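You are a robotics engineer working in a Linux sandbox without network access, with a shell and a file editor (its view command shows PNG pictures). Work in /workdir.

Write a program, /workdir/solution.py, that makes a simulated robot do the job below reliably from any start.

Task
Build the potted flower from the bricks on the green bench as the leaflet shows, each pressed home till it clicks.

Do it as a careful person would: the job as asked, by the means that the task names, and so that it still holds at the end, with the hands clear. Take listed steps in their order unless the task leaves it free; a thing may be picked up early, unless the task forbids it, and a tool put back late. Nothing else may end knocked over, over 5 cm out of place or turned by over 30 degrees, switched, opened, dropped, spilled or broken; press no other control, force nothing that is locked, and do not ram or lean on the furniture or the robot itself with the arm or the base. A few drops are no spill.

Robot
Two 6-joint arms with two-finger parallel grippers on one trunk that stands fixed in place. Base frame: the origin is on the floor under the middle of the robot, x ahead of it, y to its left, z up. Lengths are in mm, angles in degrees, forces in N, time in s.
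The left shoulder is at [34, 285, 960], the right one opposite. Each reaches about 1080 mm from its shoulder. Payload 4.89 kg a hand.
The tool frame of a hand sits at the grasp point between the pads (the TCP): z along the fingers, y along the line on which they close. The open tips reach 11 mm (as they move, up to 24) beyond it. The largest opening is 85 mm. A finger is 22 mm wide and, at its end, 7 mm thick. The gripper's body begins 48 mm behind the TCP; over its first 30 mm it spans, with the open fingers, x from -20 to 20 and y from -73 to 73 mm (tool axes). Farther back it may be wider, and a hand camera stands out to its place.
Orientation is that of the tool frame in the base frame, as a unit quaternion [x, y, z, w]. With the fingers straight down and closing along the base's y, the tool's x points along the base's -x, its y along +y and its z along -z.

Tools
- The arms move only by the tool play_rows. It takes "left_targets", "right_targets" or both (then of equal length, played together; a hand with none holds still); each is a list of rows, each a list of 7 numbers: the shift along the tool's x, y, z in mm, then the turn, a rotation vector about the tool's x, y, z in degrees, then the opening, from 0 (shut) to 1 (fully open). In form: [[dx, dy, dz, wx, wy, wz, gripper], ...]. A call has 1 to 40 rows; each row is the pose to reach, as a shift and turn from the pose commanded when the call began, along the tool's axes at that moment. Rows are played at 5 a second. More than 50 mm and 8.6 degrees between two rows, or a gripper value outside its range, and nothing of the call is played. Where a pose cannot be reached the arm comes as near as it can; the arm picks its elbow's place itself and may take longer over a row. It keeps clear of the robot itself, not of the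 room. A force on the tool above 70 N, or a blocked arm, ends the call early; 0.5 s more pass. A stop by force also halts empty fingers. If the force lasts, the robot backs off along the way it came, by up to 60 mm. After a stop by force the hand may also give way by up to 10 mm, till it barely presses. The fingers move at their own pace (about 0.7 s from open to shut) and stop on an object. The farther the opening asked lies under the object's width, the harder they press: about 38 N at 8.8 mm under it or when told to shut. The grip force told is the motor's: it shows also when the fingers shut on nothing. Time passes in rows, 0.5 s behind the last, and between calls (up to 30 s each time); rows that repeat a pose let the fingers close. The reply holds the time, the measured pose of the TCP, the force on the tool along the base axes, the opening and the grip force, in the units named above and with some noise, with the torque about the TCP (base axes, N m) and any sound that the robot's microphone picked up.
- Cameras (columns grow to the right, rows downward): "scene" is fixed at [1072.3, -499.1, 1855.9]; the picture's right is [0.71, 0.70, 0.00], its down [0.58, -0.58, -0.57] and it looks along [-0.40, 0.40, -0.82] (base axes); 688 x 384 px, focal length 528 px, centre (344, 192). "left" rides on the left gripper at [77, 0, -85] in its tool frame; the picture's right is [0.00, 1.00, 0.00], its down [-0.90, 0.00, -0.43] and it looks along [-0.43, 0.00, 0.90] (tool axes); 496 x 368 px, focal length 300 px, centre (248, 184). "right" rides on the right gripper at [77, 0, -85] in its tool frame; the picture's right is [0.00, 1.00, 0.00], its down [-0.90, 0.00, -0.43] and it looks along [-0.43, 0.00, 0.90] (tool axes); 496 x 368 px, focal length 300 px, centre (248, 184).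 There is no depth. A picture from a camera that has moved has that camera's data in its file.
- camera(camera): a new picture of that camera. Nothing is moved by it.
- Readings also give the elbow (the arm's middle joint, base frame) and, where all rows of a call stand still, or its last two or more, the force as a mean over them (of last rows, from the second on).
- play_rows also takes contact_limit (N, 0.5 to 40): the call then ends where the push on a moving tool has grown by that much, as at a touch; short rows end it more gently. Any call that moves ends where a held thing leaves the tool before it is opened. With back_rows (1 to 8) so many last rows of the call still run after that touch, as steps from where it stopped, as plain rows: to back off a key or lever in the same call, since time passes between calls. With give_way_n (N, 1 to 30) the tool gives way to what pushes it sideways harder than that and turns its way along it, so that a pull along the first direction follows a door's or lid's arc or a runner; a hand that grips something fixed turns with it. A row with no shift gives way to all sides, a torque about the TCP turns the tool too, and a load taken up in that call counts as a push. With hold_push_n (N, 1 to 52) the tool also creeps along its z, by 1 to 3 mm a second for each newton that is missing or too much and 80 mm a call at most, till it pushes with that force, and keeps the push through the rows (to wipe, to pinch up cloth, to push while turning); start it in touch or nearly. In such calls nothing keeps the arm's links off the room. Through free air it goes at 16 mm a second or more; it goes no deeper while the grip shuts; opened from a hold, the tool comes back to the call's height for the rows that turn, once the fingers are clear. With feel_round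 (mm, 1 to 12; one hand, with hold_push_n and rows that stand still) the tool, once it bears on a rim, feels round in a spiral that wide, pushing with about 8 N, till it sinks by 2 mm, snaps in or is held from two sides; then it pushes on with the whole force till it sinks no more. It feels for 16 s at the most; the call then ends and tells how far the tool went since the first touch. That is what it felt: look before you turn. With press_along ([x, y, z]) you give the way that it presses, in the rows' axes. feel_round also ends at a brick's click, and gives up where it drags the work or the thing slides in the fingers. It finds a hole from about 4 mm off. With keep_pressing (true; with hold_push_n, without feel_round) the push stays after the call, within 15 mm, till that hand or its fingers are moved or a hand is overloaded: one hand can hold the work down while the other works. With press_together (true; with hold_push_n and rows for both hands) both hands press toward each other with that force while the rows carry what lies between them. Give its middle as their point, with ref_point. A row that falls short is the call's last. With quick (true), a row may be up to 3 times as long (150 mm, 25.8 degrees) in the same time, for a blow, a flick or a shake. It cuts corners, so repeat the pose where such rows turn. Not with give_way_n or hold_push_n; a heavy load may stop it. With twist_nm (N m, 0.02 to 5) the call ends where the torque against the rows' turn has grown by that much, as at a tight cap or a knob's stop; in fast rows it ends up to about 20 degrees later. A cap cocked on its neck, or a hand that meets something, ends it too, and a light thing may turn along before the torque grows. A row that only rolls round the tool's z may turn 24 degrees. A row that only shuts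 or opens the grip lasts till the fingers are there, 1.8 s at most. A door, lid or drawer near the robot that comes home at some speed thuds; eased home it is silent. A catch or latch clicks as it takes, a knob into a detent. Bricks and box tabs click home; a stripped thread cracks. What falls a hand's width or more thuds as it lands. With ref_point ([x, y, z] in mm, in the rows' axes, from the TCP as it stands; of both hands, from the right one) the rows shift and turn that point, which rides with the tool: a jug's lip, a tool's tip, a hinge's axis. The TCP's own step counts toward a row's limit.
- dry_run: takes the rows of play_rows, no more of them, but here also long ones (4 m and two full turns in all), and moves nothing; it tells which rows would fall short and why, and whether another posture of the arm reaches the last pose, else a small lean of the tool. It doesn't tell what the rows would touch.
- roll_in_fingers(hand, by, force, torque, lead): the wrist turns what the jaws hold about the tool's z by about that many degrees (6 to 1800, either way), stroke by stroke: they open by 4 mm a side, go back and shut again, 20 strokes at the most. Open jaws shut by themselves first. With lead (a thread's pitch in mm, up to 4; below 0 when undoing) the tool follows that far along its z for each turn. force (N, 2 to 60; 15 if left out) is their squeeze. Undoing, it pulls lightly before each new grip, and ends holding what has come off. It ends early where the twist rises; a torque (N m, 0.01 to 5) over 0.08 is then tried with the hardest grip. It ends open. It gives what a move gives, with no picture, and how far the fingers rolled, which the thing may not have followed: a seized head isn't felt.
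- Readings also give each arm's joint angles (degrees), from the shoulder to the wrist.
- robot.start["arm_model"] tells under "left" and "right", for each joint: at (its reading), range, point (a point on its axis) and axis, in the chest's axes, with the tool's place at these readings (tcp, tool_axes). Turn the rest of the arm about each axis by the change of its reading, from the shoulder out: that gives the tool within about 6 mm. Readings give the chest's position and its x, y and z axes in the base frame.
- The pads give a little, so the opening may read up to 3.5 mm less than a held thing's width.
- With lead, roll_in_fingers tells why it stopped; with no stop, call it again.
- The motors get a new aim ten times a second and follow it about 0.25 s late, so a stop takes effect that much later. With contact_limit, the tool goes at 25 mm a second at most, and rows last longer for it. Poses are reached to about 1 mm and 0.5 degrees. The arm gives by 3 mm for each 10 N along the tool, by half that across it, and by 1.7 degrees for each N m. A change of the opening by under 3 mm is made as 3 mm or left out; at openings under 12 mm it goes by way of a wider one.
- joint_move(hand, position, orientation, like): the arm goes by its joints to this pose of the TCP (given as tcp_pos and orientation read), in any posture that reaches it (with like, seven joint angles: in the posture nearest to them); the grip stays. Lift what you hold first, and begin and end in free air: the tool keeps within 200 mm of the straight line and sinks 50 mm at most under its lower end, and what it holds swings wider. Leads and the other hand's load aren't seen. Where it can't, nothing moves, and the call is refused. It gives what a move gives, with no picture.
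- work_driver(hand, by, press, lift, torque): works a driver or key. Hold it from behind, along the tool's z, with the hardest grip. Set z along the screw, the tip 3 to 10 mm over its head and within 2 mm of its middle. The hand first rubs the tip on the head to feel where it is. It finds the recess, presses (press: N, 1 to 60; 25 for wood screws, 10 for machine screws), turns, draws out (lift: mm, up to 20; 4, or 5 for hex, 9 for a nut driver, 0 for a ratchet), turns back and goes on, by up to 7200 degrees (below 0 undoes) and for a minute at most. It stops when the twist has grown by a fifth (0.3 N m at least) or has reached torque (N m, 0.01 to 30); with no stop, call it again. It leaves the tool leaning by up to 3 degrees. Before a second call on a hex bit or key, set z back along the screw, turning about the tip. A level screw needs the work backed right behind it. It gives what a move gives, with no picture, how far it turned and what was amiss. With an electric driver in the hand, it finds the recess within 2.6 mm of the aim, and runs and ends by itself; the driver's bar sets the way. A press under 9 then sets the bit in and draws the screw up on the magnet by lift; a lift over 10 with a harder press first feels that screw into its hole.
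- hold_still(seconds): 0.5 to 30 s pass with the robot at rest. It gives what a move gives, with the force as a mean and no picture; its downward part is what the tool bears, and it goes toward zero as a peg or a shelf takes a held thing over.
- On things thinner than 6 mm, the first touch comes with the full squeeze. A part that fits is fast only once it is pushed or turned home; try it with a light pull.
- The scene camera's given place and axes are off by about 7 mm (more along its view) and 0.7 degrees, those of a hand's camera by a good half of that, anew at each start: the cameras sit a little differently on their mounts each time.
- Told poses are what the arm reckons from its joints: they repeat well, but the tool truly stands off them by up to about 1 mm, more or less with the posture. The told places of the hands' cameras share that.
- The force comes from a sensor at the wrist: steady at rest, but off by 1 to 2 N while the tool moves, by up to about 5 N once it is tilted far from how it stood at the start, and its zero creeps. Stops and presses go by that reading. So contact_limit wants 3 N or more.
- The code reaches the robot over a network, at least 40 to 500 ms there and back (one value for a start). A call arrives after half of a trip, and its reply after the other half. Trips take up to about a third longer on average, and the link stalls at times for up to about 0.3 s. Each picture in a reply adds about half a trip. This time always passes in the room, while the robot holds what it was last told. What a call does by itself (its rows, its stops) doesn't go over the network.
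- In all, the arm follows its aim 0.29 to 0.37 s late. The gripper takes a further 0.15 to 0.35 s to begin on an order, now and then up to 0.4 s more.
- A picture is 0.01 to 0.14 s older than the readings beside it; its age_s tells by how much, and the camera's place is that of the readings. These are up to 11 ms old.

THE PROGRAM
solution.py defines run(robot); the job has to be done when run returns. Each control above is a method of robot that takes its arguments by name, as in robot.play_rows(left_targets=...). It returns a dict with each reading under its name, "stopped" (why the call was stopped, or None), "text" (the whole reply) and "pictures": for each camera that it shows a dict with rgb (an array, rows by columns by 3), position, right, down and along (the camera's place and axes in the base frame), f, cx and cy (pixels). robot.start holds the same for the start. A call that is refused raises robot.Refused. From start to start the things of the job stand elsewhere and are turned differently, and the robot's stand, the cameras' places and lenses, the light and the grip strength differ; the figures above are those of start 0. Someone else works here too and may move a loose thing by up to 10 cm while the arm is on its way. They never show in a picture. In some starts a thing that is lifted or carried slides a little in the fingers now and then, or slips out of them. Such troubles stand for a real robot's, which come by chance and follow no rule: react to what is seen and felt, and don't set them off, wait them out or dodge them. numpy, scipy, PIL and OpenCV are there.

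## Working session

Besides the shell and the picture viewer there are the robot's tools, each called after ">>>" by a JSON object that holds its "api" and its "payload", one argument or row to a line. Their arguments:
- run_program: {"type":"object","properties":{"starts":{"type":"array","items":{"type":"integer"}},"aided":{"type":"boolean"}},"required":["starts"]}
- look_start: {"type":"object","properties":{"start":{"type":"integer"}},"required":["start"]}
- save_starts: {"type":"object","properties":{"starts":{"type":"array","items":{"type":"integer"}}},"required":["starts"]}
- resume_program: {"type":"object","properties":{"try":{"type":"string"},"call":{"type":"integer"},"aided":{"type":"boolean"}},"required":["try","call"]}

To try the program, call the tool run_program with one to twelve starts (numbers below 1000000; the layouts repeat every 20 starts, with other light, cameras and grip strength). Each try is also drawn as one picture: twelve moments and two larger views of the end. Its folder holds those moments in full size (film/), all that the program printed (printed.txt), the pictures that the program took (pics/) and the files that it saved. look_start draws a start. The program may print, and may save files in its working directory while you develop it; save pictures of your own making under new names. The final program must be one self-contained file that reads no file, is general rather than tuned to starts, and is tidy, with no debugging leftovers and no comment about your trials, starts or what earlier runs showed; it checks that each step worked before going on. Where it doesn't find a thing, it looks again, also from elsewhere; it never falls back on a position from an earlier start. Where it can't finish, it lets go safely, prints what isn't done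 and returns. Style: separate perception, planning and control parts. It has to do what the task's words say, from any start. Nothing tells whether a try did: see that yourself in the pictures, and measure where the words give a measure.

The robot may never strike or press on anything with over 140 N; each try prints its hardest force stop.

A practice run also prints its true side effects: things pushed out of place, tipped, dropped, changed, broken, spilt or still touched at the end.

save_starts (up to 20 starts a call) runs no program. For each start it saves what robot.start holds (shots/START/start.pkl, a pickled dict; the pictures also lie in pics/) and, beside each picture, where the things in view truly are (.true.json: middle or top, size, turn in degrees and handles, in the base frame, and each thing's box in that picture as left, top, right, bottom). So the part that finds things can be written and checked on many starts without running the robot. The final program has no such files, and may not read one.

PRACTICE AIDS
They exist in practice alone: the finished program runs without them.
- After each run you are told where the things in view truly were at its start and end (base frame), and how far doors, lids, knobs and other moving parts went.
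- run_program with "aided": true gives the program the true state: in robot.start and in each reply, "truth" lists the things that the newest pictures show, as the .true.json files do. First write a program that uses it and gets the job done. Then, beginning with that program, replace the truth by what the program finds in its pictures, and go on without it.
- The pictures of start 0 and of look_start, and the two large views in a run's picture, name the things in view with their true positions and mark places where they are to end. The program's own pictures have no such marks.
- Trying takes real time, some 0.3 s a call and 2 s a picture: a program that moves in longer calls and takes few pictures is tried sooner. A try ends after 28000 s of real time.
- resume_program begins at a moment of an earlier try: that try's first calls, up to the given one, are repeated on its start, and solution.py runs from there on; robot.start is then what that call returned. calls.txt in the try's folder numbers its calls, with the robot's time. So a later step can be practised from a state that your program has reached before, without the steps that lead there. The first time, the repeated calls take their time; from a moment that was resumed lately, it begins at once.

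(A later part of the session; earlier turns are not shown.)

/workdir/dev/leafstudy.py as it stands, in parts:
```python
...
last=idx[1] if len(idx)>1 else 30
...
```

```bash
cd /workdir && ls && wc -l solution.py && grep -n "open(\|pickle\|truth" solution.py | head; python3 -c "import ast;ast.parse(open('solution.py').read())"; ls runs | tail -5
```

```text
dev
pics
runs
shots
solution.py
src
src_bak_0100
src_bak_0400
src_bak_0650
src_bak_0920
src_bak_1000
src_bak_1115
src_bak_1240
src_bak_1510
src_bak_1630
start0
2550 solution.py
039_start148718
039_start149802
039_start151005
039_start152110
039_start153213
```

>>> {"api": "run_program", "payload": {
  "starts": [161000,162101,163202,164303,165404,166505,167606,168707,169808,170909,171010,172111]
}}

```text
start 161000: the program ran to its end; ended at 1018 s after 517 calls; force stops 0; side effects: none; picture: runs/040_start161000/film.png
truly, at the start (base frame, mm): blue base plate middle [598.0, -29.0, 745.0], turned 171.0 degrees; orange two-by-four brick middle [569.0, 161.0, 752.0], turned -108.0 degrees; orange two-by-four brick middle [248.0, 155.0, 752.0], turned -85.0 degrees; orange two-by-four brick middle [636.0, 95.0, 752.0], turned 97.0 degrees; orange two-by-four brick middle [468.0, -115.0, 752.0], turned 131.0 degrees; black two-by-four building plate middle [650.0, -147.0, 745.0], turned 79.0 degrees; black two-by-four building plate middle [371.0, -128.0, 745.0], turned -107.0 degrees; green two-by-two brick middle [358.0, -36.0, 752.0], turned 169.0 degrees; green two-by-six building plate middle [320.0, 111.0, 745.0], turned 61.0 degrees; green two-by-two brick middle [485.0, 57.0, 752.0], turned -179.0 degrees; red two-by-four brick middle [739.0, -33.0, 752.0], turned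 -75.0 degrees; yellow two-by-two brick middle [464.0, 0.0, 752.0], turned -8.0 degrees; red two-by-two brick middle [404.0, 107.0, 752.0], turned 178.0 degrees; red two-by-two brick middle [773.0, 81.0, 752.0], turned -105.0 degrees; red two-by-four brick middle [707.0, 124.0, 752.0], turned 77.0 degrees; white two-by-two building tile middle [783.0, -138.0, 743.0], turned -135.0 degrees
truly, at the end (base frame, mm): blue base plate middle [600.0, -30.0, 745.0], turned 170.0 degrees; orange two-by-four brick middle [597.0, -46.0, 758.0], turned 170.0 degrees; orange two-by-four brick middle [615.0, -33.0, 777.0], turned -100.0 degrees; orange two-by-four brick middle [584.0, -27.0, 777.0], turned 80.0 degrees; orange two-by-four brick middle [602.0, -14.0, 758.0], turned 170.0 degrees; black two-by-four building plate middle [597.0, -46.0, 790.0], turned 170.0 degrees; black two-by-four building plate middle [603.0, -14.0, 790.0], turned -10.0 degrees; green two-by-six building plate middle [600.0, -30.0, 816.0], turned -10.0 degrees; green two-by-two brick middle [600.0, -30.0, 829.0], turned 170.0 degrees; red two-by-four brick middle [600.0, -30.0, 886.0], turned 170.0 degrees; yellow two-by-two brick middle [600.0, -30.0, 867.0], turned -10.0 degrees; red two-by-two brick middle [569.0, -24.0, 867.0], turned 80.0 degrees; red two-by-two brick middle [632.0, -35.0, 867.0], turned 170.0 degrees; red two-by-four brick middle [600.0, -30.0, 848.0], turned -10.0 degrees; white two-by-two building tile middle [600.0, -30.0, 897.0], turned 170.0 degrees
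Moving the orange 2x4 brick to where it is easier to take.
Step 2: the orange 2x4 brick is pressed home.
Step 2: the orange 2x4 brick is pressed home.
Step 3: the orange 2x4 brick is pressed home.
Step 3: the orange 2x4 brick is pressed home.
Trouble: the black 2x4 plate has slid in the fingers.
Step 4: the black 2x4 plate is pressed home.
Step 4: the black 2x4 plate is pressed home.
Step 5: the green 2x2 brick is pressed home.
Step 6: the green 2x6 plate is pressed home.
Step 7: the green 2x2 brick is pressed home.
Step 8: the red 2x4 brick is pressed home.
Step 9: the yellow 2x2 brick is pressed home.
Step 9: the red 2x2 brick is pressed home.
Step 9: the red 2x2 brick is pressed home.
Step 10: the red 2x4 brick is pressed home.
Step 11: the white 2x2 tile is pressed home.
The potted flower is built.

start 162101: the program ran to its end; ended at 1161 s after 551 calls; force stops 0; side effects: none; picture: runs/040_start162101/film.png
truly, at the start (base frame, mm): blue base plate middle [606.0, -26.0, 745.0], turned 2.0 degrees; orange two-by-four brick middle [661.0, 191.0, 752.0], turned -63.0 degrees; orange two-by-four brick middle [366.0, 16.0, 752.0], turned 173.0 degrees; orange two-by-four brick middle [481.0, 131.0, 752.0], turned -134.0 degrees; orange two-by-four brick middle [451.0, 31.0, 752.0], turned -90.0 degrees; black two-by-four building plate middle [855.0, 61.0, 745.0], turned -2.0 degrees; black two-by-four building plate middle [506.0, 235.0, 745.0], turned -52.0 degrees; green two-by-two brick middle [472.0, -39.0, 752.0], turned 49.0 degrees; green two-by-six building plate middle [341.0, 132.0, 745.0], turned 117.0 degrees; green two-by-two brick middle [723.0, 103.0, 752.0], turned 172.0 degrees; red two-by-four brick middle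 [782.0, 256.0, 752.0], turned -52.0 degrees; yellow two-by-two brick middle [728.0, 31.0, 752.0], turned 146.0 degrees; red two-by-two brick middle [671.0, 93.0, 752.0], turned -83.0 degrees; red two-by-two brick middle [874.0, 206.0, 752.0], turned 27.0 degrees; red two-by-four brick middle [949.0, 231.0, 752.0], turned 49.0 degrees; white two-by-two building tile middle [696.0, -54.0, 743.0], turned -62.0 degrees
truly, at the end (base frame, mm): blue base plate middle [603.0, -32.0, 745.0], turned 0.0 degrees; orange two-by-four brick middle [603.0, -16.0, 758.0], turned 0.0 degrees; orange two-by-four brick middle [619.0, -32.0, 777.0], turned 90.0 degrees; orange two-by-four brick middle [603.0, -48.0, 758.0], turned -180.0 degrees; orange two-by-four brick middle [587.0, -32.0, 777.0], turned -90.0 degrees; black two-by-four building plate middle [603.0, -48.0, 790.0], turned 0.0 degrees; green two-by-two brick middle [603.0, -31.0, 803.0], turned 0.0 degrees; green two-by-six building plate middle [603.0, -31.0, 816.0], turned 0.0 degrees; green two-by-two brick middle [603.0, -31.0, 829.0], turned -180.0 degrees; red two-by-four brick middle [604.0, -31.0, 886.0], turned 0.0 degrees; yellow two-by-two brick middle [604.0, -31.0, 867.0], turned 90.0 degrees; red two-by-two brick middle [636.0, -31.0, 867.0], turned -90.0 degrees; red two-by-two brick middle [572.0, -31.0, 867.0], turned 0.0 degrees; red two-by-four brick middle [604.0, -31.0, 848.0], turned 0.0 degrees; white two-by-two building tile middle [604.0, -31.0, 897.0], turned -90.0 degrees
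Moving the white 2x2 tile to where it is easier to take.
Moving the black 2x4 plate to where it is easier to take.
Moving the green 2x6 plate to where it is easier to take.
Moving the red 2x2 brick to where it is easier to take.
Moving the red 2x4 brick to where it is easier to take.
Moving the red 2x4 brick to where it is easier to take.
Step 2: the orange 2x4 brick is pressed home.
Step 2: the orange 2x4 brick is pressed home.
Step 3: the orange 2x4 brick is pressed home.
Step 3: the orange 2x4 brick is pressed home.
Step 4: the black 2x4 plate is pressed home.
Step 4: the black 2x4 plate is pressed home.
Step 5: the green 2x2 brick is pressed home.
Step 6: the green 2x6 plate is pressed home.
Step 7: the green 2x2 brick is pressed home.
Step 8: the red 2x4 brick is pressed home.
Step 9: the yellow 2x2 brick is pressed home.
Step 9: the red 2x2 brick is pressed home.
Step 9: the red 2x2 brick is pressed home.
Step 10: the red 2x4 brick is pressed home.
Step 11: the white 2x2 tile is pressed home.
A joint may have sprung, so the flower gets a last press from the top.
The potted flower is built.

start 163202: the program ran to its end; ended at 1087 s after 478 calls; force stops 0; side effects: none; picture: runs/040_start163202/film.png
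truly, at the start (base frame, mm): blue base plate middle [627.0, 77.0, 745.0], turned -82.0 degrees; orange two-by-four brick middle [953.0, 219.0, 752.0], turned 71.0 degrees; orange two-by-four brick middle [421.0, -34.0, 752.0], turned -176.0 degrees; orange two-by-four brick middle [786.0, 39.0, 752.0], turned -49.0 degrees; orange two-by-four brick middle [779.0, -55.0, 752.0], turned -38.0 degrees; black two-by-four building plate middle [779.0, 217.0, 745.0], turned 73.0 degrees; black two-by-four building plate middle [588.0, 205.0, 745.0], turned -114.0 degrees; green two-by-two brick middle [519.0, 242.0, 752.0], turned -75.0 degrees; green two-by-six building plate middle [537.0, -12.0, 745.0], turned -93.0 degrees; green two-by-two brick middle [974.0, 134.0, 752.0], turned 12.0 degrees; red two-by-four brick middle [888.0, 68.0, 752.0], turned 166.0 degrees; yellow two-by-two brick middle [742.0, 129.0, 752.0], turned 111.0 degrees; red two-by-two brick middle [440.0, 112.0, 752.0], turned -73.0 degrees; red two-by-two brick middle [702.0, 212.0, 752.0], turned -30.0 degrees; red two-by-four brick middle [1050.0, -38.0, 752.0], turned -159.0 degrees; white two-by-two building tile middle [908.0, 128.0, 743.0], turned -86.0 degrees
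truly, at the end (base frame, mm): blue base plate middle [629.0, 76.0, 745.0], turned -83.0 degrees; orange two-by-four brick middle [631.0, 61.0, 758.0], turned 7.0 degrees; orange two-by-four brick middle [614.0, 75.0, 777.0], turned -83.0 degrees; orange two-by-four brick middle [628.0, 92.0, 758.0], turned 7.0 degrees; orange two-by-four brick middle [645.0, 78.0, 777.0], turned -83.0 degrees; black two-by-four building plate middle [631.0, 61.0, 790.0], turned -173.0 degrees; black two-by-four building plate middle [628.0, 92.0, 790.0], turned 7.0 degrees; green two-by-two brick middle [630.0, 77.0, 803.0], turned -83.0 degrees; green two-by-six building plate middle [630.0, 77.0, 816.0], turned -173.0 degrees; green two-by-two brick middle [630.0, 77.0, 829.0], turned 7.0 degrees; red two-by-four brick middle [630.0, 77.0, 848.0], turned -173.0 degrees; yellow two-by-two brick middle [630.0, 77.0, 867.0], turned 97.0 degrees; red two-by-two brick middle [662.0, 80.0, 867.0], turned -83.0 degrees; red two-by-two brick middle [598.0, 73.0, 867.0], turned -83.0 degrees; red two-by-four brick middle [630.0, 77.0, 886.0], turned -173.0 degrees; white two-by-two building tile middle [630.0, 77.0, 897.0], turned -83.0 degrees
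Moving the red 2x4 brick to where it is easier to take.
Moving the orange 2x4 brick to where it is easier to take.
Moving the black 2x4 plate to where it is easier to take.
Moving the white 2x2 tile to where it is easier to take.
Moving the red 2x4 brick to where it is easier to take.
Moving the orange 2x4 brick to where it is easier to take.
Moving the green 2x2 brick to where it is easier to take.
Step 2: the orange 2x4 brick is pressed home.
Step 2: the orange 2x4 brick is pressed home.
Step 3: the orange 2x4 brick is pressed home.
Step 3: the orange 2x4 brick is pressed home.
Step 4: the black 2x4 plate is pressed home.
Step 4: the black 2x4 plate is pressed home.
Step 5: the green 2x2 brick is pressed home.
Step 6: the green 2x6 plate is pressed home.
Step 7: the green 2x2 brick is pressed home.
Step 8: the red 2x4 brick is pressed home.
Step 9: the yellow 2x2 brick is pressed home.
Step 9: the red 2x2 brick is pressed home.
Step 9: the red 2x2 brick is pressed home.
Step 10: the red 2x4 brick is pressed home.
Step 11: the white 2x2 tile is pressed home.
The potted flower is built.

start 164303: the program ran to its end; ended at 864 s after 423 calls; force stops 0; side effects: none; picture: runs/040_start164303/film.png
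truly, at the start (base frame, mm): blue base plate middle [472.0, -32.0, 745.0], turned -87.0 degrees; orange two-by-four brick middle [370.0, 157.0, 752.0], turned -15.0 degrees; orange two-by-four brick middle [440.0, -151.0, 752.0], turned -158.0 degrees; orange two-by-four brick middle [812.0, -124.0, 752.0], turned 142.0 degrees; orange two-by-four brick middle [328.0, -100.0, 752.0], turned -87.0 degrees; black two-by-four building plate middle [883.0, 68.0, 745.0], turned -154.0 degrees; black two-by-four building plate middle [684.0, -84.0, 745.0], turned -167.0 degrees; green two-by-two brick middle [235.0, -2.0, 752.0], turned -89.0 degrees; green two-by-six building plate middle [361.0, 27.0, 745.0], turned 62.0 degrees; green two-by-two brick middle [549.0, 89.0, 752.0], turned 29.0 degrees; red two-by-four brick middle [583.0, -106.0, 752.0], turned 72.0 degrees; yellow two-by-two brick middle [648.0, 108.0, 752.0], turned 17.0 degrees; red two-by-two brick middle [241.0, -92.0, 752.0], turned -53.0 degrees; red two-by-two brick middle [487.0, 108.0, 752.0], turned 138.0 degrees; red two-by-four brick middle [788.0, -32.0, 752.0], turned -88.0 degrees; white two-by-two building tile middle [625.0, -17.0, 743.0], turned 136.0 degrees
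truly, at the end (base frame, mm): blue base plate middle [475.0, -34.0, 745.0], turned -87.0 degrees; orange two-by-four brick middle [491.0, -34.0, 777.0], turned -87.0 degrees; orange two-by-four brick middle [476.0, -50.0, 758.0], turned -177.0 degrees; orange two-by-four brick middle [474.0, -18.0, 758.0], turned -177.0 degrees; orange two-by-four brick middle [459.0, -35.0, 777.0], turned -87.0 degrees; black two-by-four building plate middle [474.0, -18.0, 790.0], turned -177.0 degrees; black two-by-four building plate middle [476.0, -50.0, 790.0], turned -177.0 degrees; green two-by-two brick middle [475.0, -34.0, 829.0], turned -87.0 degrees; green two-by-six building plate middle [475.0, -34.0, 816.0], turned 3.0 degrees; green two-by-two brick middle [475.0, -34.0, 803.0], turned 3.0 degrees; red two-by-four brick middle [476.0, -34.0, 848.0], turned 3.0 degrees; yellow two-by-two brick middle [476.0, -34.0, 867.0], turned 3.0 degrees; red two-by-two brick middle [508.0, -33.0, 867.0], turned -87.0 degrees; red two-by-two brick middle [444.0, -36.0, 868.0], turned 93.0 degrees; red two-by-four brick middle [476.0, -34.0, 886.0], turned -177.0 degrees; white two-by-two building tile middle [477.0, -34.0, 897.0], turned 93.0 degrees
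Moving the green 2x2 brick to where it is easier to take.
Moving the black 2x4 plate to where it is easier to take.
Moving the orange 2x4 brick to where it is easier to take.
Moving the red 2x2 brick to where it is easier to take.
Step 2: the orange 2x4 brick is pressed home.
Step 2: the orange 2x4 brick is pressed home.
Step 3: the orange 2x4 brick is pressed home.
Step 3: the orange 2x4 brick is pressed home.
Step 4: the black 2x4 plate is pressed home.
Step 4: the black 2x4 plate is pressed home.
Step 5: the green 2x2 brick is pressed home.
Step 6: the green 2x6 plate is pressed home.
Step 7: the green 2x2 brick is pressed home.
Step 8: the red 2x4 brick is pressed home.
Step 9: the yellow 2x2 brick is pressed home.
Step 9: the red 2x2 brick is pressed home.
Step 9: the red 2x2 brick is pressed home.
Step 10: the red 2x4 brick is pressed home.
Step 11: the white 2x2 tile is pressed home.
The potted flower is built.

start 165404: the simulator could not run this start; take another

start 166505: the program ran to its end; ended at 1065 s after 447 calls; force stops 0; side effects: none; picture: runs/040_start166505/film.png
truly, at the start (base frame, mm): blue base plate middle [643.0, -93.0, 745.0], turned 73.0 degrees; orange two-by-four brick middle [641.0, 204.0, 752.0], turned 7.0 degrees; orange two-by-four brick middle [572.0, 20.0, 752.0], turned 40.0 degrees; orange two-by-four brick middle [858.0, -97.0, 752.0], turned 86.0 degrees; orange two-by-four brick middle [527.0, 207.0, 752.0], turned 1.0 degrees; black two-by-four building plate middle [762.0, -99.0, 745.0], turned -110.0 degrees; black two-by-four building plate middle [412.0, 148.0, 745.0], turned 51.0 degrees; green two-by-two brick middle [794.0, 111.0, 752.0], turned 21.0 degrees; green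 two-by-six building plate middle [616.0, 133.0, 745.0], turned -14.0 degrees; green two-by-two brick middle [951.0, -99.0, 752.0], turned 110.0 degrees; red two-by-four brick middle [855.0, -14.0, 752.0], turned 177.0 degrees; yellow two-by-two brick middle [483.0, 55.0, 752.0], turned -82.0 degrees; red two-by-two brick middle [408.0, 15.0, 752.0], turned 121.0 degrees; red two-by-two brick middle [723.0, 68.0, 752.0], turned -21.0 degrees; red two-by-four brick middle [918.0, 126.0, 752.0], turned 102.0 degrees; white two-by-two building tile middle [1003.0, 63.0, 743.0], turned 138.0 degrees
truly, at the end (base frame, mm): blue base plate middle [644.0, -93.0, 745.0], turned 74.0 degrees; orange two-by-four brick middle [629.0, -88.0, 777.0], turned 74.0 degrees; orange two-by-four brick middle [640.0, -108.0, 758.0], turned -16.0 degrees; orange two-by-four brick middle [649.0, -77.0, 758.0], turned 164.0 degrees; orange two-by-four brick middle [659.0, -97.0, 777.0], turned -106.0 degrees; black two-by-four building plate middle [640.0, -108.0, 790.0], turned -16.0 degrees; green two-by-two brick middle [644.0, -93.0, 829.0], turned -16.0 degrees; green two-by-six building plate middle [644.0, -93.0, 816.0], turned -16.0 degrees; red two-by-four brick middle [644.0, -93.0, 848.0], turned 164.0 degrees; yellow two-by-two brick middle [644.0, -93.0, 867.0], turned -106.0 degrees; red two-by-two brick middle [675.0, -102.0, 867.0], turned -106.0 degrees; red two-by-four brick middle [644.0, -93.0, 886.0], turned -16.0 degrees; white two-by-two building tile middle [644.0, -93.0, 897.0], turned 164.0 degrees
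Moving the green 2x2 brick to where it is easier to take.
Moving the red 2x4 brick to where it is easier to take.
Moving the white 2x2 tile to where it is easier to take.
Step 2: the orange 2x4 brick is pressed home.
Step 2: the orange 2x4 brick is pressed home.
Step 3: the orange 2x4 brick is pressed home.
Step 3: the orange 2x4 brick is pressed home.
Step 4: the black 2x4 plate is pressed home.
Step 4: the black 2x4 plate is pressed home.
Step 5: the green 2x2 brick is pressed home.
Step 6: the green 2x6 plate is pressed home.
Step 7: the green 2x2 brick is pressed home.
Step 8: the red 2x4 brick is pressed home.
Step 9: the yellow 2x2 brick is pressed home.
Step 9: the red 2x2 brick is pressed home.
Step 9: the red 2x2 brick is pressed home.
Step 10: the red 2x4 brick is pressed home.
Step 11: the white 2x2 tile is pressed home.
A joint may have sprung, so the flower gets a last press from the top.
The potted flower is built.

start 167606: the program ran to its end; ended at 1138 s after 540 calls; force stops 0; side effects: none; picture: runs/040_start167606/film.png
truly, at the start (base frame, mm): blue base plate middle [711.0, -86.0, 745.0], turned -171.0 degrees; orange two-by-four brick middle [909.0, 5.0, 752.0], turned -101.0 degrees; orange two-by-four brick middle [741.0, -216.0, 752.0], turned 170.0 degrees; orange two-by-four brick middle [554.0, -105.0, 752.0], turned -18.0 degrees; orange two-by-four brick middle [401.0, -93.0, 752.0], turned 154.0 degrees; black two-by-four building plate middle [532.0, -189.0, 745.0], turned 151.0 degrees; black two-by-four building plate middle [717.0, 40.0, 745.0], turned 80.0 degrees; green two-by-two brick middle [519.0, -14.0, 752.0], turned -5.0 degrees; green two-by-six building plate middle [668.0, 112.0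, 745.0], turned -7.0 degrees; green two-by-two brick middle [923.0, 83.0, 752.0], turned -147.0 degrees; red two-by-four brick middle [1019.0, -177.0, 752.0], turned -95.0 degrees; yellow two-by-two brick middle [501.0, 87.0, 752.0], turned 130.0 degrees; red two-by-two brick middle [589.0, -36.0, 752.0], turned 95.0 degrees; red two-by-two brick middle [791.0, 74.0, 752.0], turned 13.0 degrees; red two-by-four brick middle [637.0, 43.0, 752.0], turned -18.0 degrees; white two-by-two building tile middle [810.0, -80.0, 743.0], turned 87.0 degrees
truly, at the end (base frame, mm): blue base plate middle [715.0, -84.0, 745.0], turned -168.0 degrees; orange two-by-four brick middle [699.0, -87.0, 777.0], turned -78.0 degrees; orange two-by-four brick middle [718.0, -99.0, 758.0], turned -168.0 degrees; orange two-by-four brick middle [730.0, -80.0, 777.0], turned -78.0 degrees; orange two-by-four brick middle [712.0, -68.0, 758.0], turned -168.0 degrees; black two-by-four building plate middle [718.0, -99.0, 790.0], turned -168.0 degrees; black two-by-four building plate middle [712.0, -68.0, 790.0], turned -168.0 degrees; green two-by-two brick middle [715.0, -84.0, 803.0], turned -78.0 degrees; green two-by-six building plate middle [715.0, -84.0, 816.0], turned 12.0 degrees; green two-by-two brick middle [715.0, -84.0, 829.0], turned -168.0 degrees; red two-by-four brick middle [716.0, -84.0, 886.0], turned -168.0 degrees; yellow two-by-two brick middle [716.0, -84.0, 867.0], turned 101.0 degrees; red two-by-two brick middle [747.0, -77.0, 867.0], turned 101.0 degrees; red two-by-two brick middle [684.0, -90.0, 867.0], turned 12.0 degrees; red two-by-four brick middle [715.0, -84.0, 848.0], turned 11.0 degrees; white two-by-two building tile middle [716.0, -84.0, 897.0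], turned 12.0 degrees
Moving the white 2x2 tile to where it is easier to take.
Moving the orange 2x4 brick to where it is easier to take.
Moving the green 2x2 brick to where it is easier to take.
Moving the red 2x4 brick to where it is easier to take.
Trouble: the red 2x4 brick is not as it was.
Moving the red 2x4 brick to where it is easier to take.
Step 2: the orange 2x4 brick is pressed home.
Step 2: the orange 2x4 brick is pressed home.
Step 3: the orange 2x4 brick is pressed home.
Step 3: the orange 2x4 brick is pressed home.
Step 4: the black 2x4 plate is pressed home.
Step 4: the black 2x4 plate is pressed home.
Step 5: the green 2x2 brick is pressed home.
Step 6: the green 2x6 plate is pressed home.
Step 7: the green 2x2 brick is pressed home.
Step 8: the red 2x4 brick is pressed home.
Step 9: the yellow 2x2 brick is pressed home.
Step 9: the red 2x2 brick is pressed home.
Step 9: the red 2x2 brick is pressed home.
Step 10: the red 2x4 brick is pressed home.
Step 11: the white 2x2 tile is pressed home.
The potted flower is built.

start 168707: the program ran to its end; ended at 782 s after 409 calls; force stops 0; side effects: none; picture: runs/040_start168707/film.png
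truly, at the start (base frame, mm): blue base plate middle [584.0, -98.0, 745.0], turned -89.0 degrees; orange two-by-four brick middle [668.0, 64.0, 752.0], turned 85.0 degrees; orange two-by-four brick middle [416.0, -63.0, 752.0], turned 170.0 degrees; orange two-by-four brick middle [698.0, -84.0, 752.0], turned -150.0 degrees; orange two-by-four brick middle [334.0, 28.0, 752.0], turned 117.0 degrees; black two-by-four building plate middle [481.0, 13.0, 745.0], turned -87.0 degrees; black two-by-four building plate middle [396.0, -143.0, 745.0], turned 131.0 degrees; green two-by-two brick middle [420.0, -6.0, 752.0], turned 160.0 degrees; green two-by-six building plate middle [533.0, 147.0, 745.0], turned -171.0 degrees; green two-by-two brick middle [492.0, -164.0, 752.0], turned -141.0 degrees; red two-by-four brick middle [959.0, -115.0, 752.0], turned 12.0 degrees; yellow two-by-two brick middle [296.0, 109.0, 752.0], turned 136.0 degrees; red two-by-two brick middle [402.0, 99.0, 752.0], turned -27.0 degrees; red two-by-two brick middle [917.0, 90.0, 752.0], turned 69.0 degrees; red two-by-four brick middle [779.0, -61.0, 752.0], turned 87.0 degrees; white two-by-two building tile middle [608.0, 22.0, 743.0], turned 38.0 degrees
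truly, at the end (base frame, mm): blue base plate middle [585.0, -97.0, 745.0], turned -89.0 degrees; orange two-by-four brick middle [569.0, -97.0, 777.0], turned 92.0 degrees; orange two-by-four brick middle [601.0, -96.0, 777.0], turned 92.0 degrees; orange two-by-four brick middle [585.0, -113.0, 758.0], turned -178.0 degrees; orange two-by-four brick middle [584.0, -81.0, 758.0], turned -178.0 degrees; black two-by-four building plate middle [585.0, -113.0, 790.0], turned -179.0 degrees; green two-by-two brick middle [585.0, -97.0, 829.0], turned 92.0 degrees; green two-by-six building plate middle [585.0, -97.0, 816.0], turned -178.0 degrees; green two-by-two brick middle [585.0, -97.0, 803.0], turned -178.0 degrees; red two-by-four brick middle [585.0, -97.0, 848.0], turned 1.0 degrees; red two-by-two brick middle [617.0, -96.0, 867.0], turned 2.0 degrees; red two-by-four brick middle [585.0, -97.0, 886.0], turned 1.0 degrees; white two-by-two building tile middle [585.0, -97.0, 897.0], turned 1.0 degrees
Moving the red 2x4 brick to where it is easier to take.
Moving the red 2x2 brick to where it is easier to take.
Step 2: the orange 2x4 brick is pressed home.
Step 2: the orange 2x4 brick is pressed home.
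Step 3: the orange 2x4 brick is pressed home.
Step 3: the orange 2x4 brick is pressed home.
Step 4: the black 2x4 plate is pressed home.
Step 4: the black 2x4 plate is pressed home.
Step 5: the green 2x2 brick is pressed home.
Step 6: the green 2x6 plate is pressed home.
Step 7: the green 2x2 brick is pressed home.
Step 8: the red 2x4 brick is pressed home.
Step 9: the yellow 2x2 brick is pressed home.
Step 9: the red 2x2 brick is pressed home.
Step 9: the red 2x2 brick is pressed home.
Step 10: the red 2x4 brick is pressed home.
Step 11: the white 2x2 tile is pressed home.
The potted flower is built.

start 169808: the program ran to its end; ended at 1032 s after 474 calls; force stops 0; side effects: none; picture: runs/040_start169808/film.png
truly, at the start (base frame, mm): blue base plate middle [516.0, -150.0, 745.0], turned -100.0 degrees; orange two-by-four brick middle [578.0, -38.0, 752.0], turned 175.0 degrees; orange two-by-four brick middle [270.0, 95.0, 752.0], turned -143.0 degrees; orange two-by-four brick middle [733.0, -22.0, 752.0], turned 135.0 degrees; orange two-by-four brick middle [253.0, -162.0, 752.0], turned 129.0 degrees; black two-by-four building plate middle [630.0, -126.0, 745.0], turned -3.0 degrees; black two-by-four building plate middle [289.0, -45.0, 745.0], turned 5.0 degrees; green two-by-two brick middle [454.0, 54.0, 752.0], turned 179.0 degrees; green two-by-six building plate middle [344.0, 60.0, 745.0], turned -94.0 degrees; green two-by-two brick middle [333.0, -114.0, 752.0], turned 42.0 degrees; red two-by-four brick middle [769.0, -119.0, 752.0], turned -141.0 degrees; yellow two-by-two brick middle [409.0, -54.0, 752.0], turned 172.0 degrees; red two-by-two brick middle [547.0, 66.0, 752.0], turned 24.0 degrees; red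 two-by-two brick middle [848.0, 22.0, 752.0], turned -100.0 degrees; red two-by-four brick middle [933.0, -30.0, 752.0], turned -150.0 degrees; white two-by-two building tile middle [648.0, -70.0, 743.0], turned 10.0 degrees
truly, at the end (base frame, mm): blue base plate middle [518.0, -151.0, 745.0], turned -101.0 degrees; orange two-by-four brick middle [503.0, -148.0, 777.0], turned -101.0 degrees; orange two-by-four brick middle [515.0, -167.0, 758.0], turned 169.0 degrees; orange two-by-four brick middle [522.0, -136.0, 758.0], turned 169.0 degrees; black two-by-four building plate middle [522.0, -136.0, 790.0], turned -11.0 degrees; green two-by-two brick middle [519.0, -151.0, 829.0], turned 169.0 degrees; red two-by-four brick middle [519.0, -152.0, 886.0], turned 169.0 degrees; red two-by-two brick middle [488.0, -146.0, 867.0], turned -11.0 degrees; red two-by-two brick middle [551.0, -157.0, 867.0], turned -101.0 degrees; red two-by-four brick middle [519.0, -152.0, 848.0], turned 169.0 degrees; white two-by-two building tile middle [520.0, -152.0, 897.0], turned -11.0 degrees
Moving the orange 2x4 brick to where it is easier to take.
Moving the red 2x4 brick to where it is easier to take.
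Moving the red 2x2 brick to where it is easier to take.
Trouble: the red 2x2 brick is not as it was.
Moving the red 2x2 brick to where it is easier to take.
Step 2: the orange 2x4 brick is pressed home.
Step 2: the orange 2x4 brick is pressed home.
Step 3: the orange 2x4 brick is pressed home.
Step 3: the orange 2x4 brick is pressed home.
Step 4: the black 2x4 plate is pressed home.
Step 4: the black 2x4 plate is pressed home.
Step 5: the green 2x2 brick is pressed home.
Step 6: the green 2x6 plate is pressed home.
Step 7: the green 2x2 brick is pressed home.
Step 8: the red 2x4 brick is pressed home.
Step 9: the yellow 2x2 brick is pressed home.
Step 9: the red 2x2 brick is pressed home.
Step 9: the red 2x2 brick is pressed home.
Step 10: the red 2x4 brick is pressed home.
Step 11: the white 2x2 tile is pressed home.
The potted flower is built.

start 170909: the program ran to its end; ended at 882 s after 452 calls; force stops 0; side effects: none; picture: runs/040_start170909/film.png
truly, at the start (base frame, mm): blue base plate middle [484.0, -6.0, 745.0], turned 92.0 degrees; orange two-by-four brick middle [771.0, 136.0, 752.0], turned 179.0 degrees; orange two-by-four brick middle [341.0, 200.0, 752.0], turned -31.0 degrees; orange two-by-four brick middle [767.0, 41.0, 752.0], turned 89.0 degrees; orange two-by-four brick middle [371.0, -22.0, 752.0], turned 167.0 degrees; black two-by-four building plate middle [677.0, 94.0, 745.0], turned -61.0 degrees; black two-by-four building plate middle [692.0, 4.0, 745.0], turned -14.0 degrees; green two-by-two brick middle [456.0, 105.0, 752.0], turned -121.0 degrees; green two-by-six building plate middle [357.0, 122.0, 745.0], turned -7.0 degrees; green two-by-two brick middle [788.0, -104.0, 752.0], turned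 144.0 degrees; red two-by-four brick middle [864.0, -39.0, 752.0], turned -147.0 degrees; yellow two-by-two brick middle [660.0, -75.0, 752.0], turned -96.0 degrees; red two-by-two brick middle [292.0, -1.0, 752.0], turned -56.0 degrees; red two-by-two brick middle [539.0, 106.0, 752.0], turned 121.0 degrees; red two-by-four brick middle [887.0, 160.0, 752.0], turned -52.0 degrees; white two-by-two building tile middle [597.0, -107.0, 743.0], turned 74.0 degrees
truly, at the end (base frame, mm): blue base plate middle [490.0, -4.0, 745.0], turned 94.0 degrees; orange two-by-four brick middle [491.0, -20.0, 758.0], turned -176.0 degrees; orange two-by-four brick middle [489.0, 12.0, 758.0], turned 4.0 degrees; orange two-by-four brick middle [474.0, -5.0, 777.0], turned 94.0 degrees; orange two-by-four brick middle [506.0, -3.0, 777.0], turned 94.0 degrees; black two-by-four building plate middle [491.0, -20.0, 790.0], turned 4.0 degrees; black two-by-four building plate middle [489.0, 12.0, 790.0], turned 4.0 degrees; green two-by-two brick middle [490.0, -4.0, 803.0], turned -87.0 degrees; green two-by-six building plate middle [490.0, -4.0, 816.0], turned 3.0 degrees; green two-by-two brick middle [490.0, -4.0, 829.0], turned 94.0 degrees; red two-by-four brick middle [490.0, -4.0, 848.0], turned -176.0 degrees; yellow two-by-two brick middle [490.0, -4.0, 867.0], turned -86.0 degrees; red two-by-two brick middle [522.0, -2.0, 867.0], turned -86.0 degrees; red two-by-two brick middle [458.0, -6.0, 867.0], turned 93.0 degrees; red two-by-four brick middle [490.0, -4.0, 886.0], turned 4.0 degrees; white two-by-two building tile middle [490.0, -4.0, 897.0], turned 4.0 degrees
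Moving the orange 2x4 brick to where it is easier to take.
Moving the red 2x4 brick to where it is easier to take.
Step 2: the orange 2x4 brick is pressed home.
Step 2: the orange 2x4 brick is pressed home.
Step 3: the orange 2x4 brick is pressed home.
Step 3: the orange 2x4 brick is pressed home.
Step 4: the black 2x4 plate is pressed home.
Step 4: the black 2x4 plate is pressed home.
Step 5: the green 2x2 brick is pressed home.
Step 6: the green 2x6 plate is pressed home.
Step 7: the green 2x2 brick is pressed home.
Step 8: the red 2x4 brick is pressed home.
Step 9: the yellow 2x2 brick is pressed home.
Step 9: the red 2x2 brick is pressed home.
Step 9: the red 2x2 brick is pressed home.
Step 10: the red 2x4 brick is pressed home.
Step 11: the white 2x2 tile is pressed home.
The potted flower is built.

start 171010: the program ran to its end; ended at 1080 s after 451 calls; force stops 0; side effects: none; picture: runs/040_start171010/film.png
truly, at the start (base frame, mm): blue base plate middle [612.0, 130.0, 745.0], turned -1.0 degrees; orange two-by-four brick middle [856.0, -91.0, 752.0], turned -110.0 degrees; orange two-by-four brick middle [450.0, -69.0, 752.0], turned 90.0 degrees; orange two-by-four brick middle [913.0, 170.0, 752.0], turned -178.0 degrees; orange two-by-four brick middle [441.0, 143.0, 752.0], turned -78.0 degrees; black two-by-four building plate middle [734.0, -109.0, 745.0], turned -180.0 degrees; black two-by-four building plate middle [510.0, 54.0, 745.0], turned -102.0 degrees; green two-by-two brick middle [736.0, -42.0, 752.0], turned -152.0 degrees; green two-by-six building plate middle [597.0, -59.0, 745.0], turned 128.0 degrees; green two-by-two brick middle [1006.0, 4.0, 752.0], turned 148.0 degrees; red two-by-four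 brick middle [712.0, 60.0, 752.0], turned 137.0 degrees; yellow two-by-two brick middle [504.0, 142.0, 752.0], turned -18.0 degrees; red two-by-two brick middle [512.0, -37.0, 752.0], turned -112.0 degrees; red two-by-two brick middle [671.0, -7.0, 752.0], turned 88.0 degrees; red two-by-four brick middle [1001.0, -129.0, 752.0], turned -22.0 degrees; white two-by-two building tile middle [842.0, 148.0, 743.0], turned -178.0 degrees
truly, at the end (base frame, mm): blue base plate middle [615.0, 131.0, 745.0], turned -2.0 degrees; orange two-by-four brick middle [615.0, 147.0, 777.0], turned -2.0 degrees; orange two-by-four brick middle [614.0, 115.0, 777.0], turned -2.0 degrees; orange two-by-four brick middle [631.0, 130.0, 758.0], turned -92.0 degrees; black two-by-four building plate middle [599.0, 132.0, 790.0], turned 88.0 degrees; black two-by-four building plate middle [631.0, 130.0, 790.0], turned -92.0 degrees; green two-by-two brick middle [615.0, 131.0, 803.0], turned 178.0 degrees; green two-by-six building plate middle [615.0, 131.0, 816.0], turned -92.0 degrees; green two-by-two brick middle [615.0, 131.0, 829.0], turned 178.0 degrees; red two-by-four brick middle [615.0, 131.0, 886.0], turned 88.0 degrees; yellow two-by-two brick middle [615.0, 131.0, 867.0], turned -2.0 degrees; red two-by-two brick middle [614.0, 99.0, 867.0], turned -92.0 degrees; red two-by-two brick middle [616.0, 163.0, 867.0], turned 178.0 degrees; red two-by-four brick middle [615.0, 131.0, 848.0], turned 88.0 degrees; white two-by-two building tile middle [615.0, 131.0, 897.0], turned -92.0 degrees
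Moving the white 2x2 tile to where it is easier to take.
Moving the red 2x4 brick to where it is easier to take.
Moving the green 2x2 brick to where it is easier to take.
Trouble: the green 2x2 brick is not as it was.
Moving the green 2x2 brick to where it is easier to take.
Moving the orange 2x4 brick to where it is easier to take.
Moving the orange 2x4 brick to where it is easier to take.
Moving the orange 2x4 brick to where it is easier to take.
Step 2: the orange 2x4 brick is pressed home.
Step 2: the orange 2x4 brick is pressed home.
Step 3: the orange 2x4 brick is pressed home.
Step 3: the orange 2x4 brick is pressed home.
Step 4: the black 2x4 plate is pressed home.
Step 4: the black 2x4 plate is pressed home.
Step 5: the green 2x2 brick is pressed home.
Step 6: the green 2x6 plate is pressed home.
Step 7: the green 2x2 brick is pressed home.
Step 8: the red 2x4 brick is pressed home.
Step 9: the yellow 2x2 brick is pressed home.
Step 9: the red 2x2 brick is pressed home.
Step 9: the red 2x2 brick is pressed home.
Step 10: the red 2x4 brick is pressed home.
Step 11: the white 2x2 tile is pressed home.
The potted flower is built.

start 172111: the program ran to its end; ended at 714 s after 370 calls; force stops 0; side effects: none; picture: runs/040_start172111/film.png
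truly, at the start (base frame, mm): blue base plate middle [550.0, -438.0, 745.0], turned 37.0 degrees; orange two-by-four brick middle [680.0, -434.0, 752.0], turned 47.0 degrees; orange two-by-four brick middle [390.0, -439.0, 752.0], turned -102.0 degrees; orange two-by-four brick middle [901.0, -613.0, 752.0], turned 152.0 degrees; orange two-by-four brick middle [521.0, -97.0, 752.0], turned 14.0 degrees; black two-by-four building plate middle [766.0, -768.0, 745.0], turned 134.0 degrees; black two-by-four building plate middle [585.0, -297.0, 745.0], turned -56.0 degrees; green two-by-two brick middle [369.0, -349.0, 752.0], turned 136.0 degrees; green two-by-six building plate middle [469.0, -221.0, 745.0], turned -19.0 degrees; green two-by-two brick middle [674.0, -295.0, 752.0], turned -98.0 degrees; red two-by-four brick middle [446.0, -376.0, 752.0], turned 111.0 degrees; yellow two-by-two brick middle [502.0, -309.0, 752.0], turned -46.0 degrees; red two-by-two brick middle [377.0, -239.0, 752.0], turned -27.0 degrees; red two-by-two brick middle [798.0, -447.0, 752.0], turned -138.0 degrees; red two-by-four brick middle [737.0, -559.0, 752.0], turned -17.0 degrees; white two-by-two building tile middle [648.0, -367.0, 743.0], turned -58.0 degrees
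truly, at the end (base frame, mm): blue base plate middle [551.0, -439.0, 745.0], turned 34.0 degrees; orange two-by-four brick middle [564.0, -430.0, 777.0], turned 124.0 degrees; orange two-by-four brick middle [542.0, -425.0, 758.0], turned -146.0 degrees; orange two-by-four brick middle [560.0, -452.0, 758.0], turned -146.0 degrees; orange two-by-four brick middle [538.0, -448.0, 777.0], turned -56.0 degrees; black two-by-four building plate middle [542.0, -425.0, 790.0], turned 34.0 degrees; black two-by-four building plate middle [560.0, -452.0, 790.0], turned -146.0 degrees; green two-by-two brick middle [551.0, -439.0, 829.0], turned 124.0 degrees; green two-by-six building plate middle [551.0, -439.0, 816.0], turned 34.0 degrees; green two-by-two brick middle [551.0, -439.0, 803.0], turned -56.0 degrees; red two-by-four brick middle [551.0, -439.0, 886.0], turned -146.0 degrees; yellow two-by-two brick middle [551.0, -439.0, 867.0], turned -56.0 degrees; red two-by-two brick middle [525.0, -457.0, 867.0], turned -56.0 degrees; red two-by-two brick middle [578.0, -421.0, 867.0], turned -146.0 degrees; red two-by-four brick middle [551.0, -439.0, 848.0], turned 34.0 degrees; white two-by-two building tile middle [551.0, -439.0, 897.0], turned 124.0 degrees
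Step 2: the orange 2x4 brick is pressed home.
Step 2: the orange 2x4 brick is pressed home.
Step 3: the orange 2x4 brick is pressed home.
Step 3: the orange 2x4 brick is pressed home.
Step 4: the black 2x4 plate is pressed home.
Step 4: the black 2x4 plate is pressed home.
Step 5: the green 2x2 brick is pressed home.
Step 6: the green 2x6 plate is pressed home.
Step 7: the green 2x2 brick is pressed home.
Step 8: the red 2x4 brick is pressed home.
Step 9: the yellow 2x2 brick is pressed home.
Step 9: the red 2x2 brick is pressed home.
Step 9: the red 2x2 brick is pressed home.
Step 10: the red 2x4 brick is pressed home.
Step 11: the white 2x2 tile is pressed home.
The potted flower is built.
```

View /workdir/runs/040_start169808/film.png

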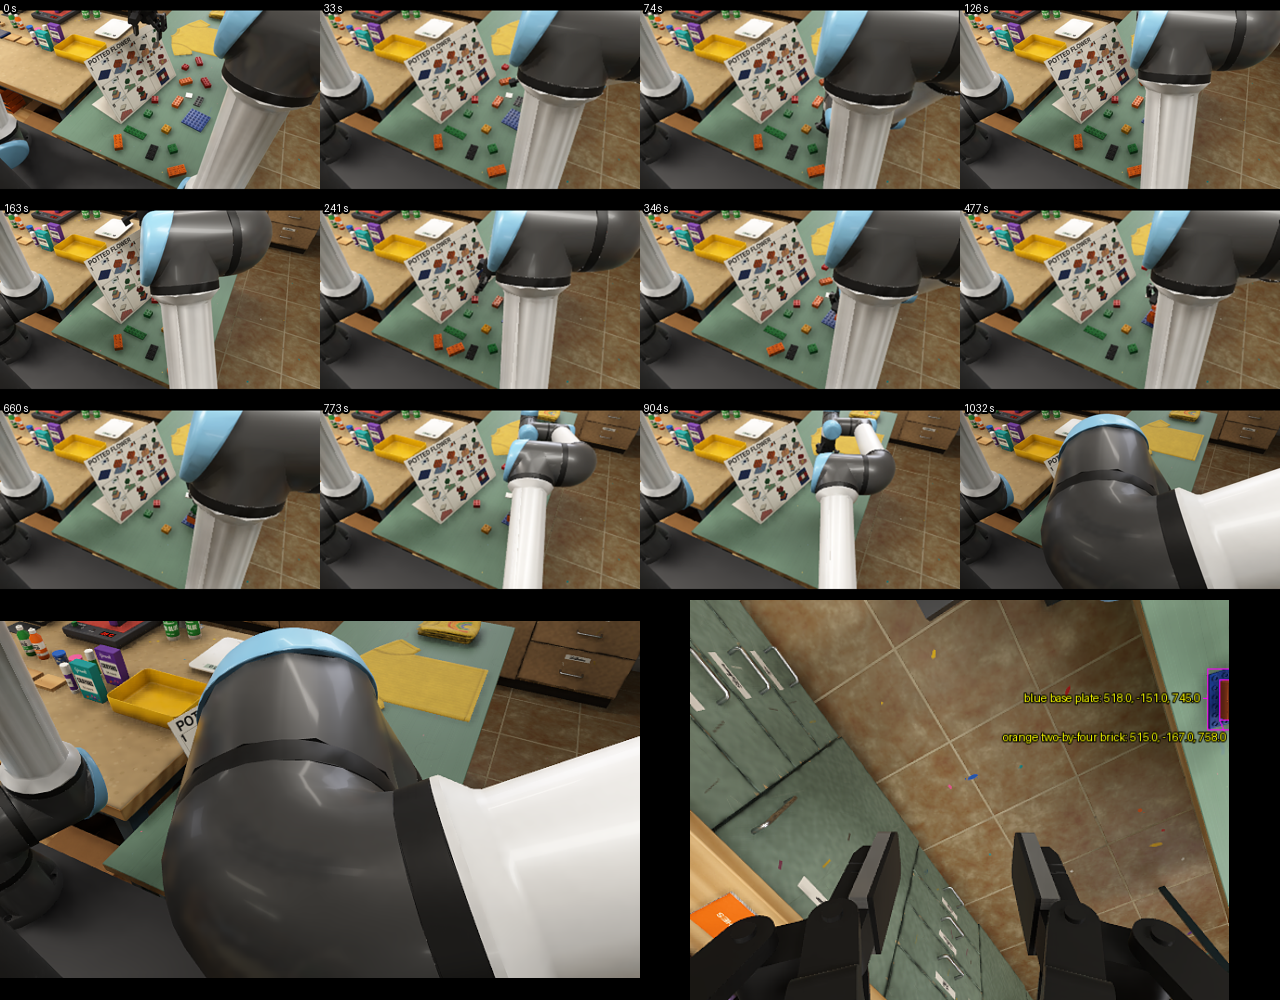

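View /workdir/runs/040_start164303/film.png

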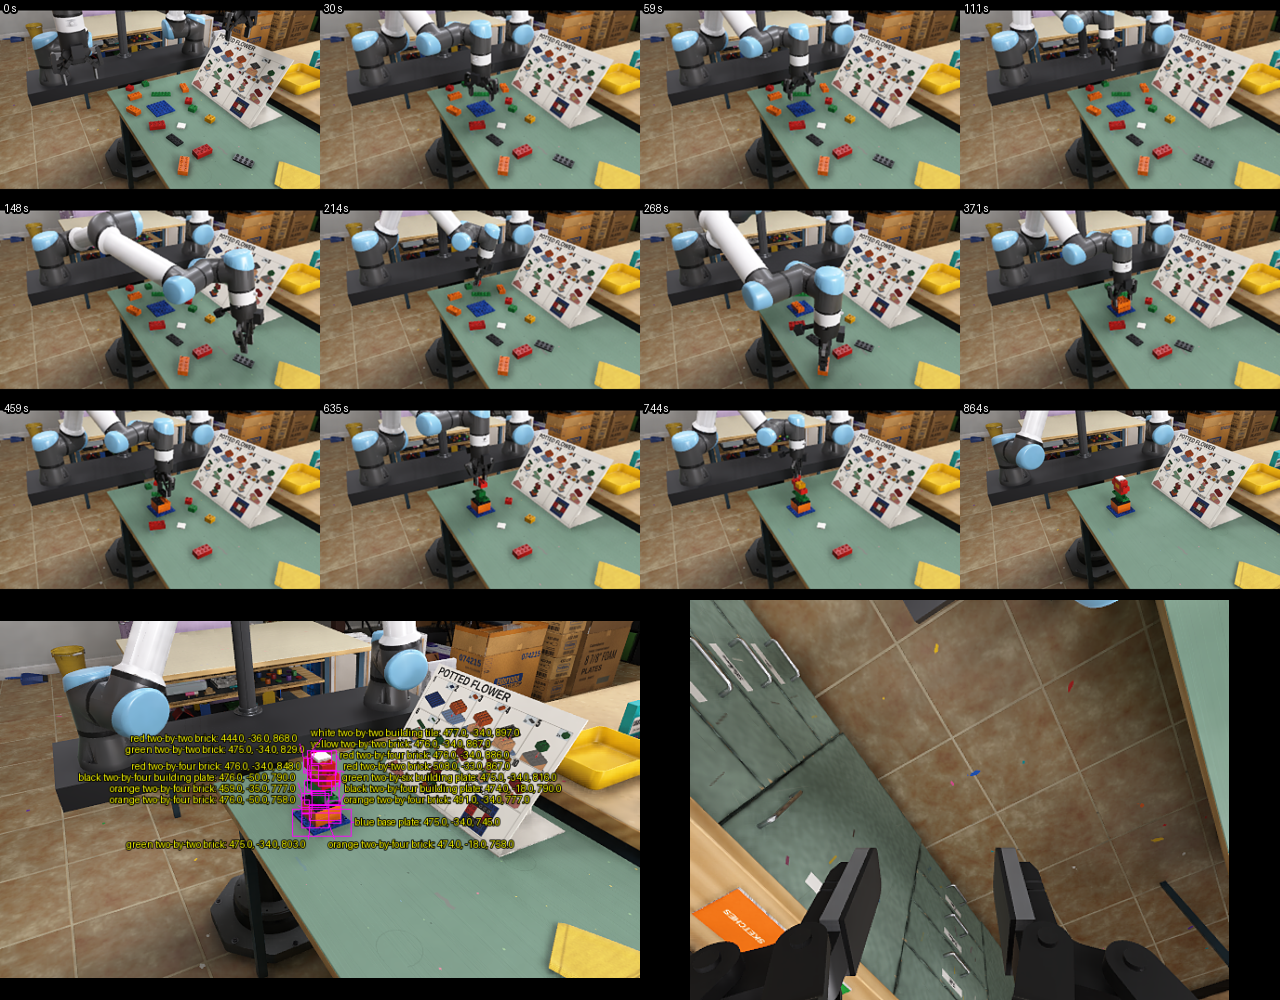

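```bash
cd /workdir && ls runs/040_start164303 runs/040_start164303/film && head -5 runs/040_start164303/calls.txt && tail -60 runs/040_start164303/calls.txt | cut -c1-200; ls runs | grep 040
```

```text
runs/040_start164303:
calls.txt
film
film.png
pics
printed.txt
solution.py

runs/040_start164303/film:
00_0s.png
01_30s.png
02_59s.png
03_111s.png
04_148s.png
05_214s.png
06_268s.png
07_371s.png
08_459s.png
09_635s.png
10_744s.png
11_864s.png
1 0.1 s camera
2 3.1 s play_rows
3 6.3 s play_rows
4 8.8 s play_rows
5 13.3 s play_rows
364 748.4 s play_rows
365 748.6 s camera
366 751.1 s play_rows
367 754.0 s play_rows
368 755.5 s play_rows
369 757.0 s play_rows
370 758.6 s play_rows
371 760.7 s play_rows
372 762.7 s play_rows
373 764.6 s play_rows
374 766.6 s play_rows
375 766.8 s camera
376 771.9 s play_rows
377 772.1 s camera
378 774.2 s play_rows
379 776.9 s play_rows
380 779.0 s play_rows
381 780.9 s play_rows
382 785.8 s play_rows
383 786.0 s camera
384 788.2 s play_rows
385 790.9 s play_rows
386 792.3 s play_rows
387 793.8 s play_rows
388 795.3 s play_rows
389 797.4 s play_rows
390 799.5 s play_rows
391 801.5 s play_rows
392 803.6 s play_rows
393 805.6 s play_rows
394 807.5 s play_rows
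395 809.5 s play_rows
396 809.7 s camera
397 813.5 s play_rows
398 813.6 s camera
399 815.8 s play_rows
400 818.8 s play_rows
401 820.2 s play_rows
402 821.7 s play_rows
403 823.1 s play_rows
404 825.2 s play_rows
405 827.1 s play_rows
406 830.8 s play_rows
407 831.0 s camera
408 833.3 s play_rows
409 836.3 s play_rows
410 837.7 s play_rows
411 839.2 s play_rows
412 840.6 s play_rows
413 842.0 s play_rows
414 843.5 s play_rows
415 844.9 s play_rows
416 847.0 s play_rows
417 849.0 s play_rows
418 851.0 s play_rows
419 853.1 s play_rows
420 854.9 s play_rows
421 857.0 s play_rows
422 857.4 s camera
423 863.8 s play_rows
026_start10401
040_start161000
040_start162101
040_start163202
040_start164303
040_start166505
040_start167606
040_start168707
040_start169808
040_start170909
040_start171010
040_start172111
```

```bash
cd /workdir && ls runs/040_start169808/pics | tail -8; cat > dev/lastpics.py <<'E'
import sys,glob,os
from PIL import Image, ImageDraw
pre=sys.argv[1]
runs=sorted(glob.glob(f'runs/{pre}_start*'))
W,H=400,297
cols=4
im=Image.new('RGB',(cols*W,((len(runs)+cols-1)//cols)*H))
for i,r in enumerate(runs):
    p=sorted([f for f in glob.glob(r+'/pics/*') if f.endswith(('.png','.jpg')) and 'scene' not in f])
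    a=Image.open(p[-1]).convert('RGB').resize((W,H))
    ImageDraw.Draw(a).text((4,4),os.path.basename(r)+' '+os.path.basename(p[-1]),fill=(255,255,0))
    im.paste(a,((i%cols)*W,(i//cols)*H))
im.save('/tmp/last.png')
E
python3 dev/lastpics.py 040
```

```text
492_right.json
492_right.png
494_right.json
494_right.png
503_right.json
503_right.png
522_right.json
522_right.png
```

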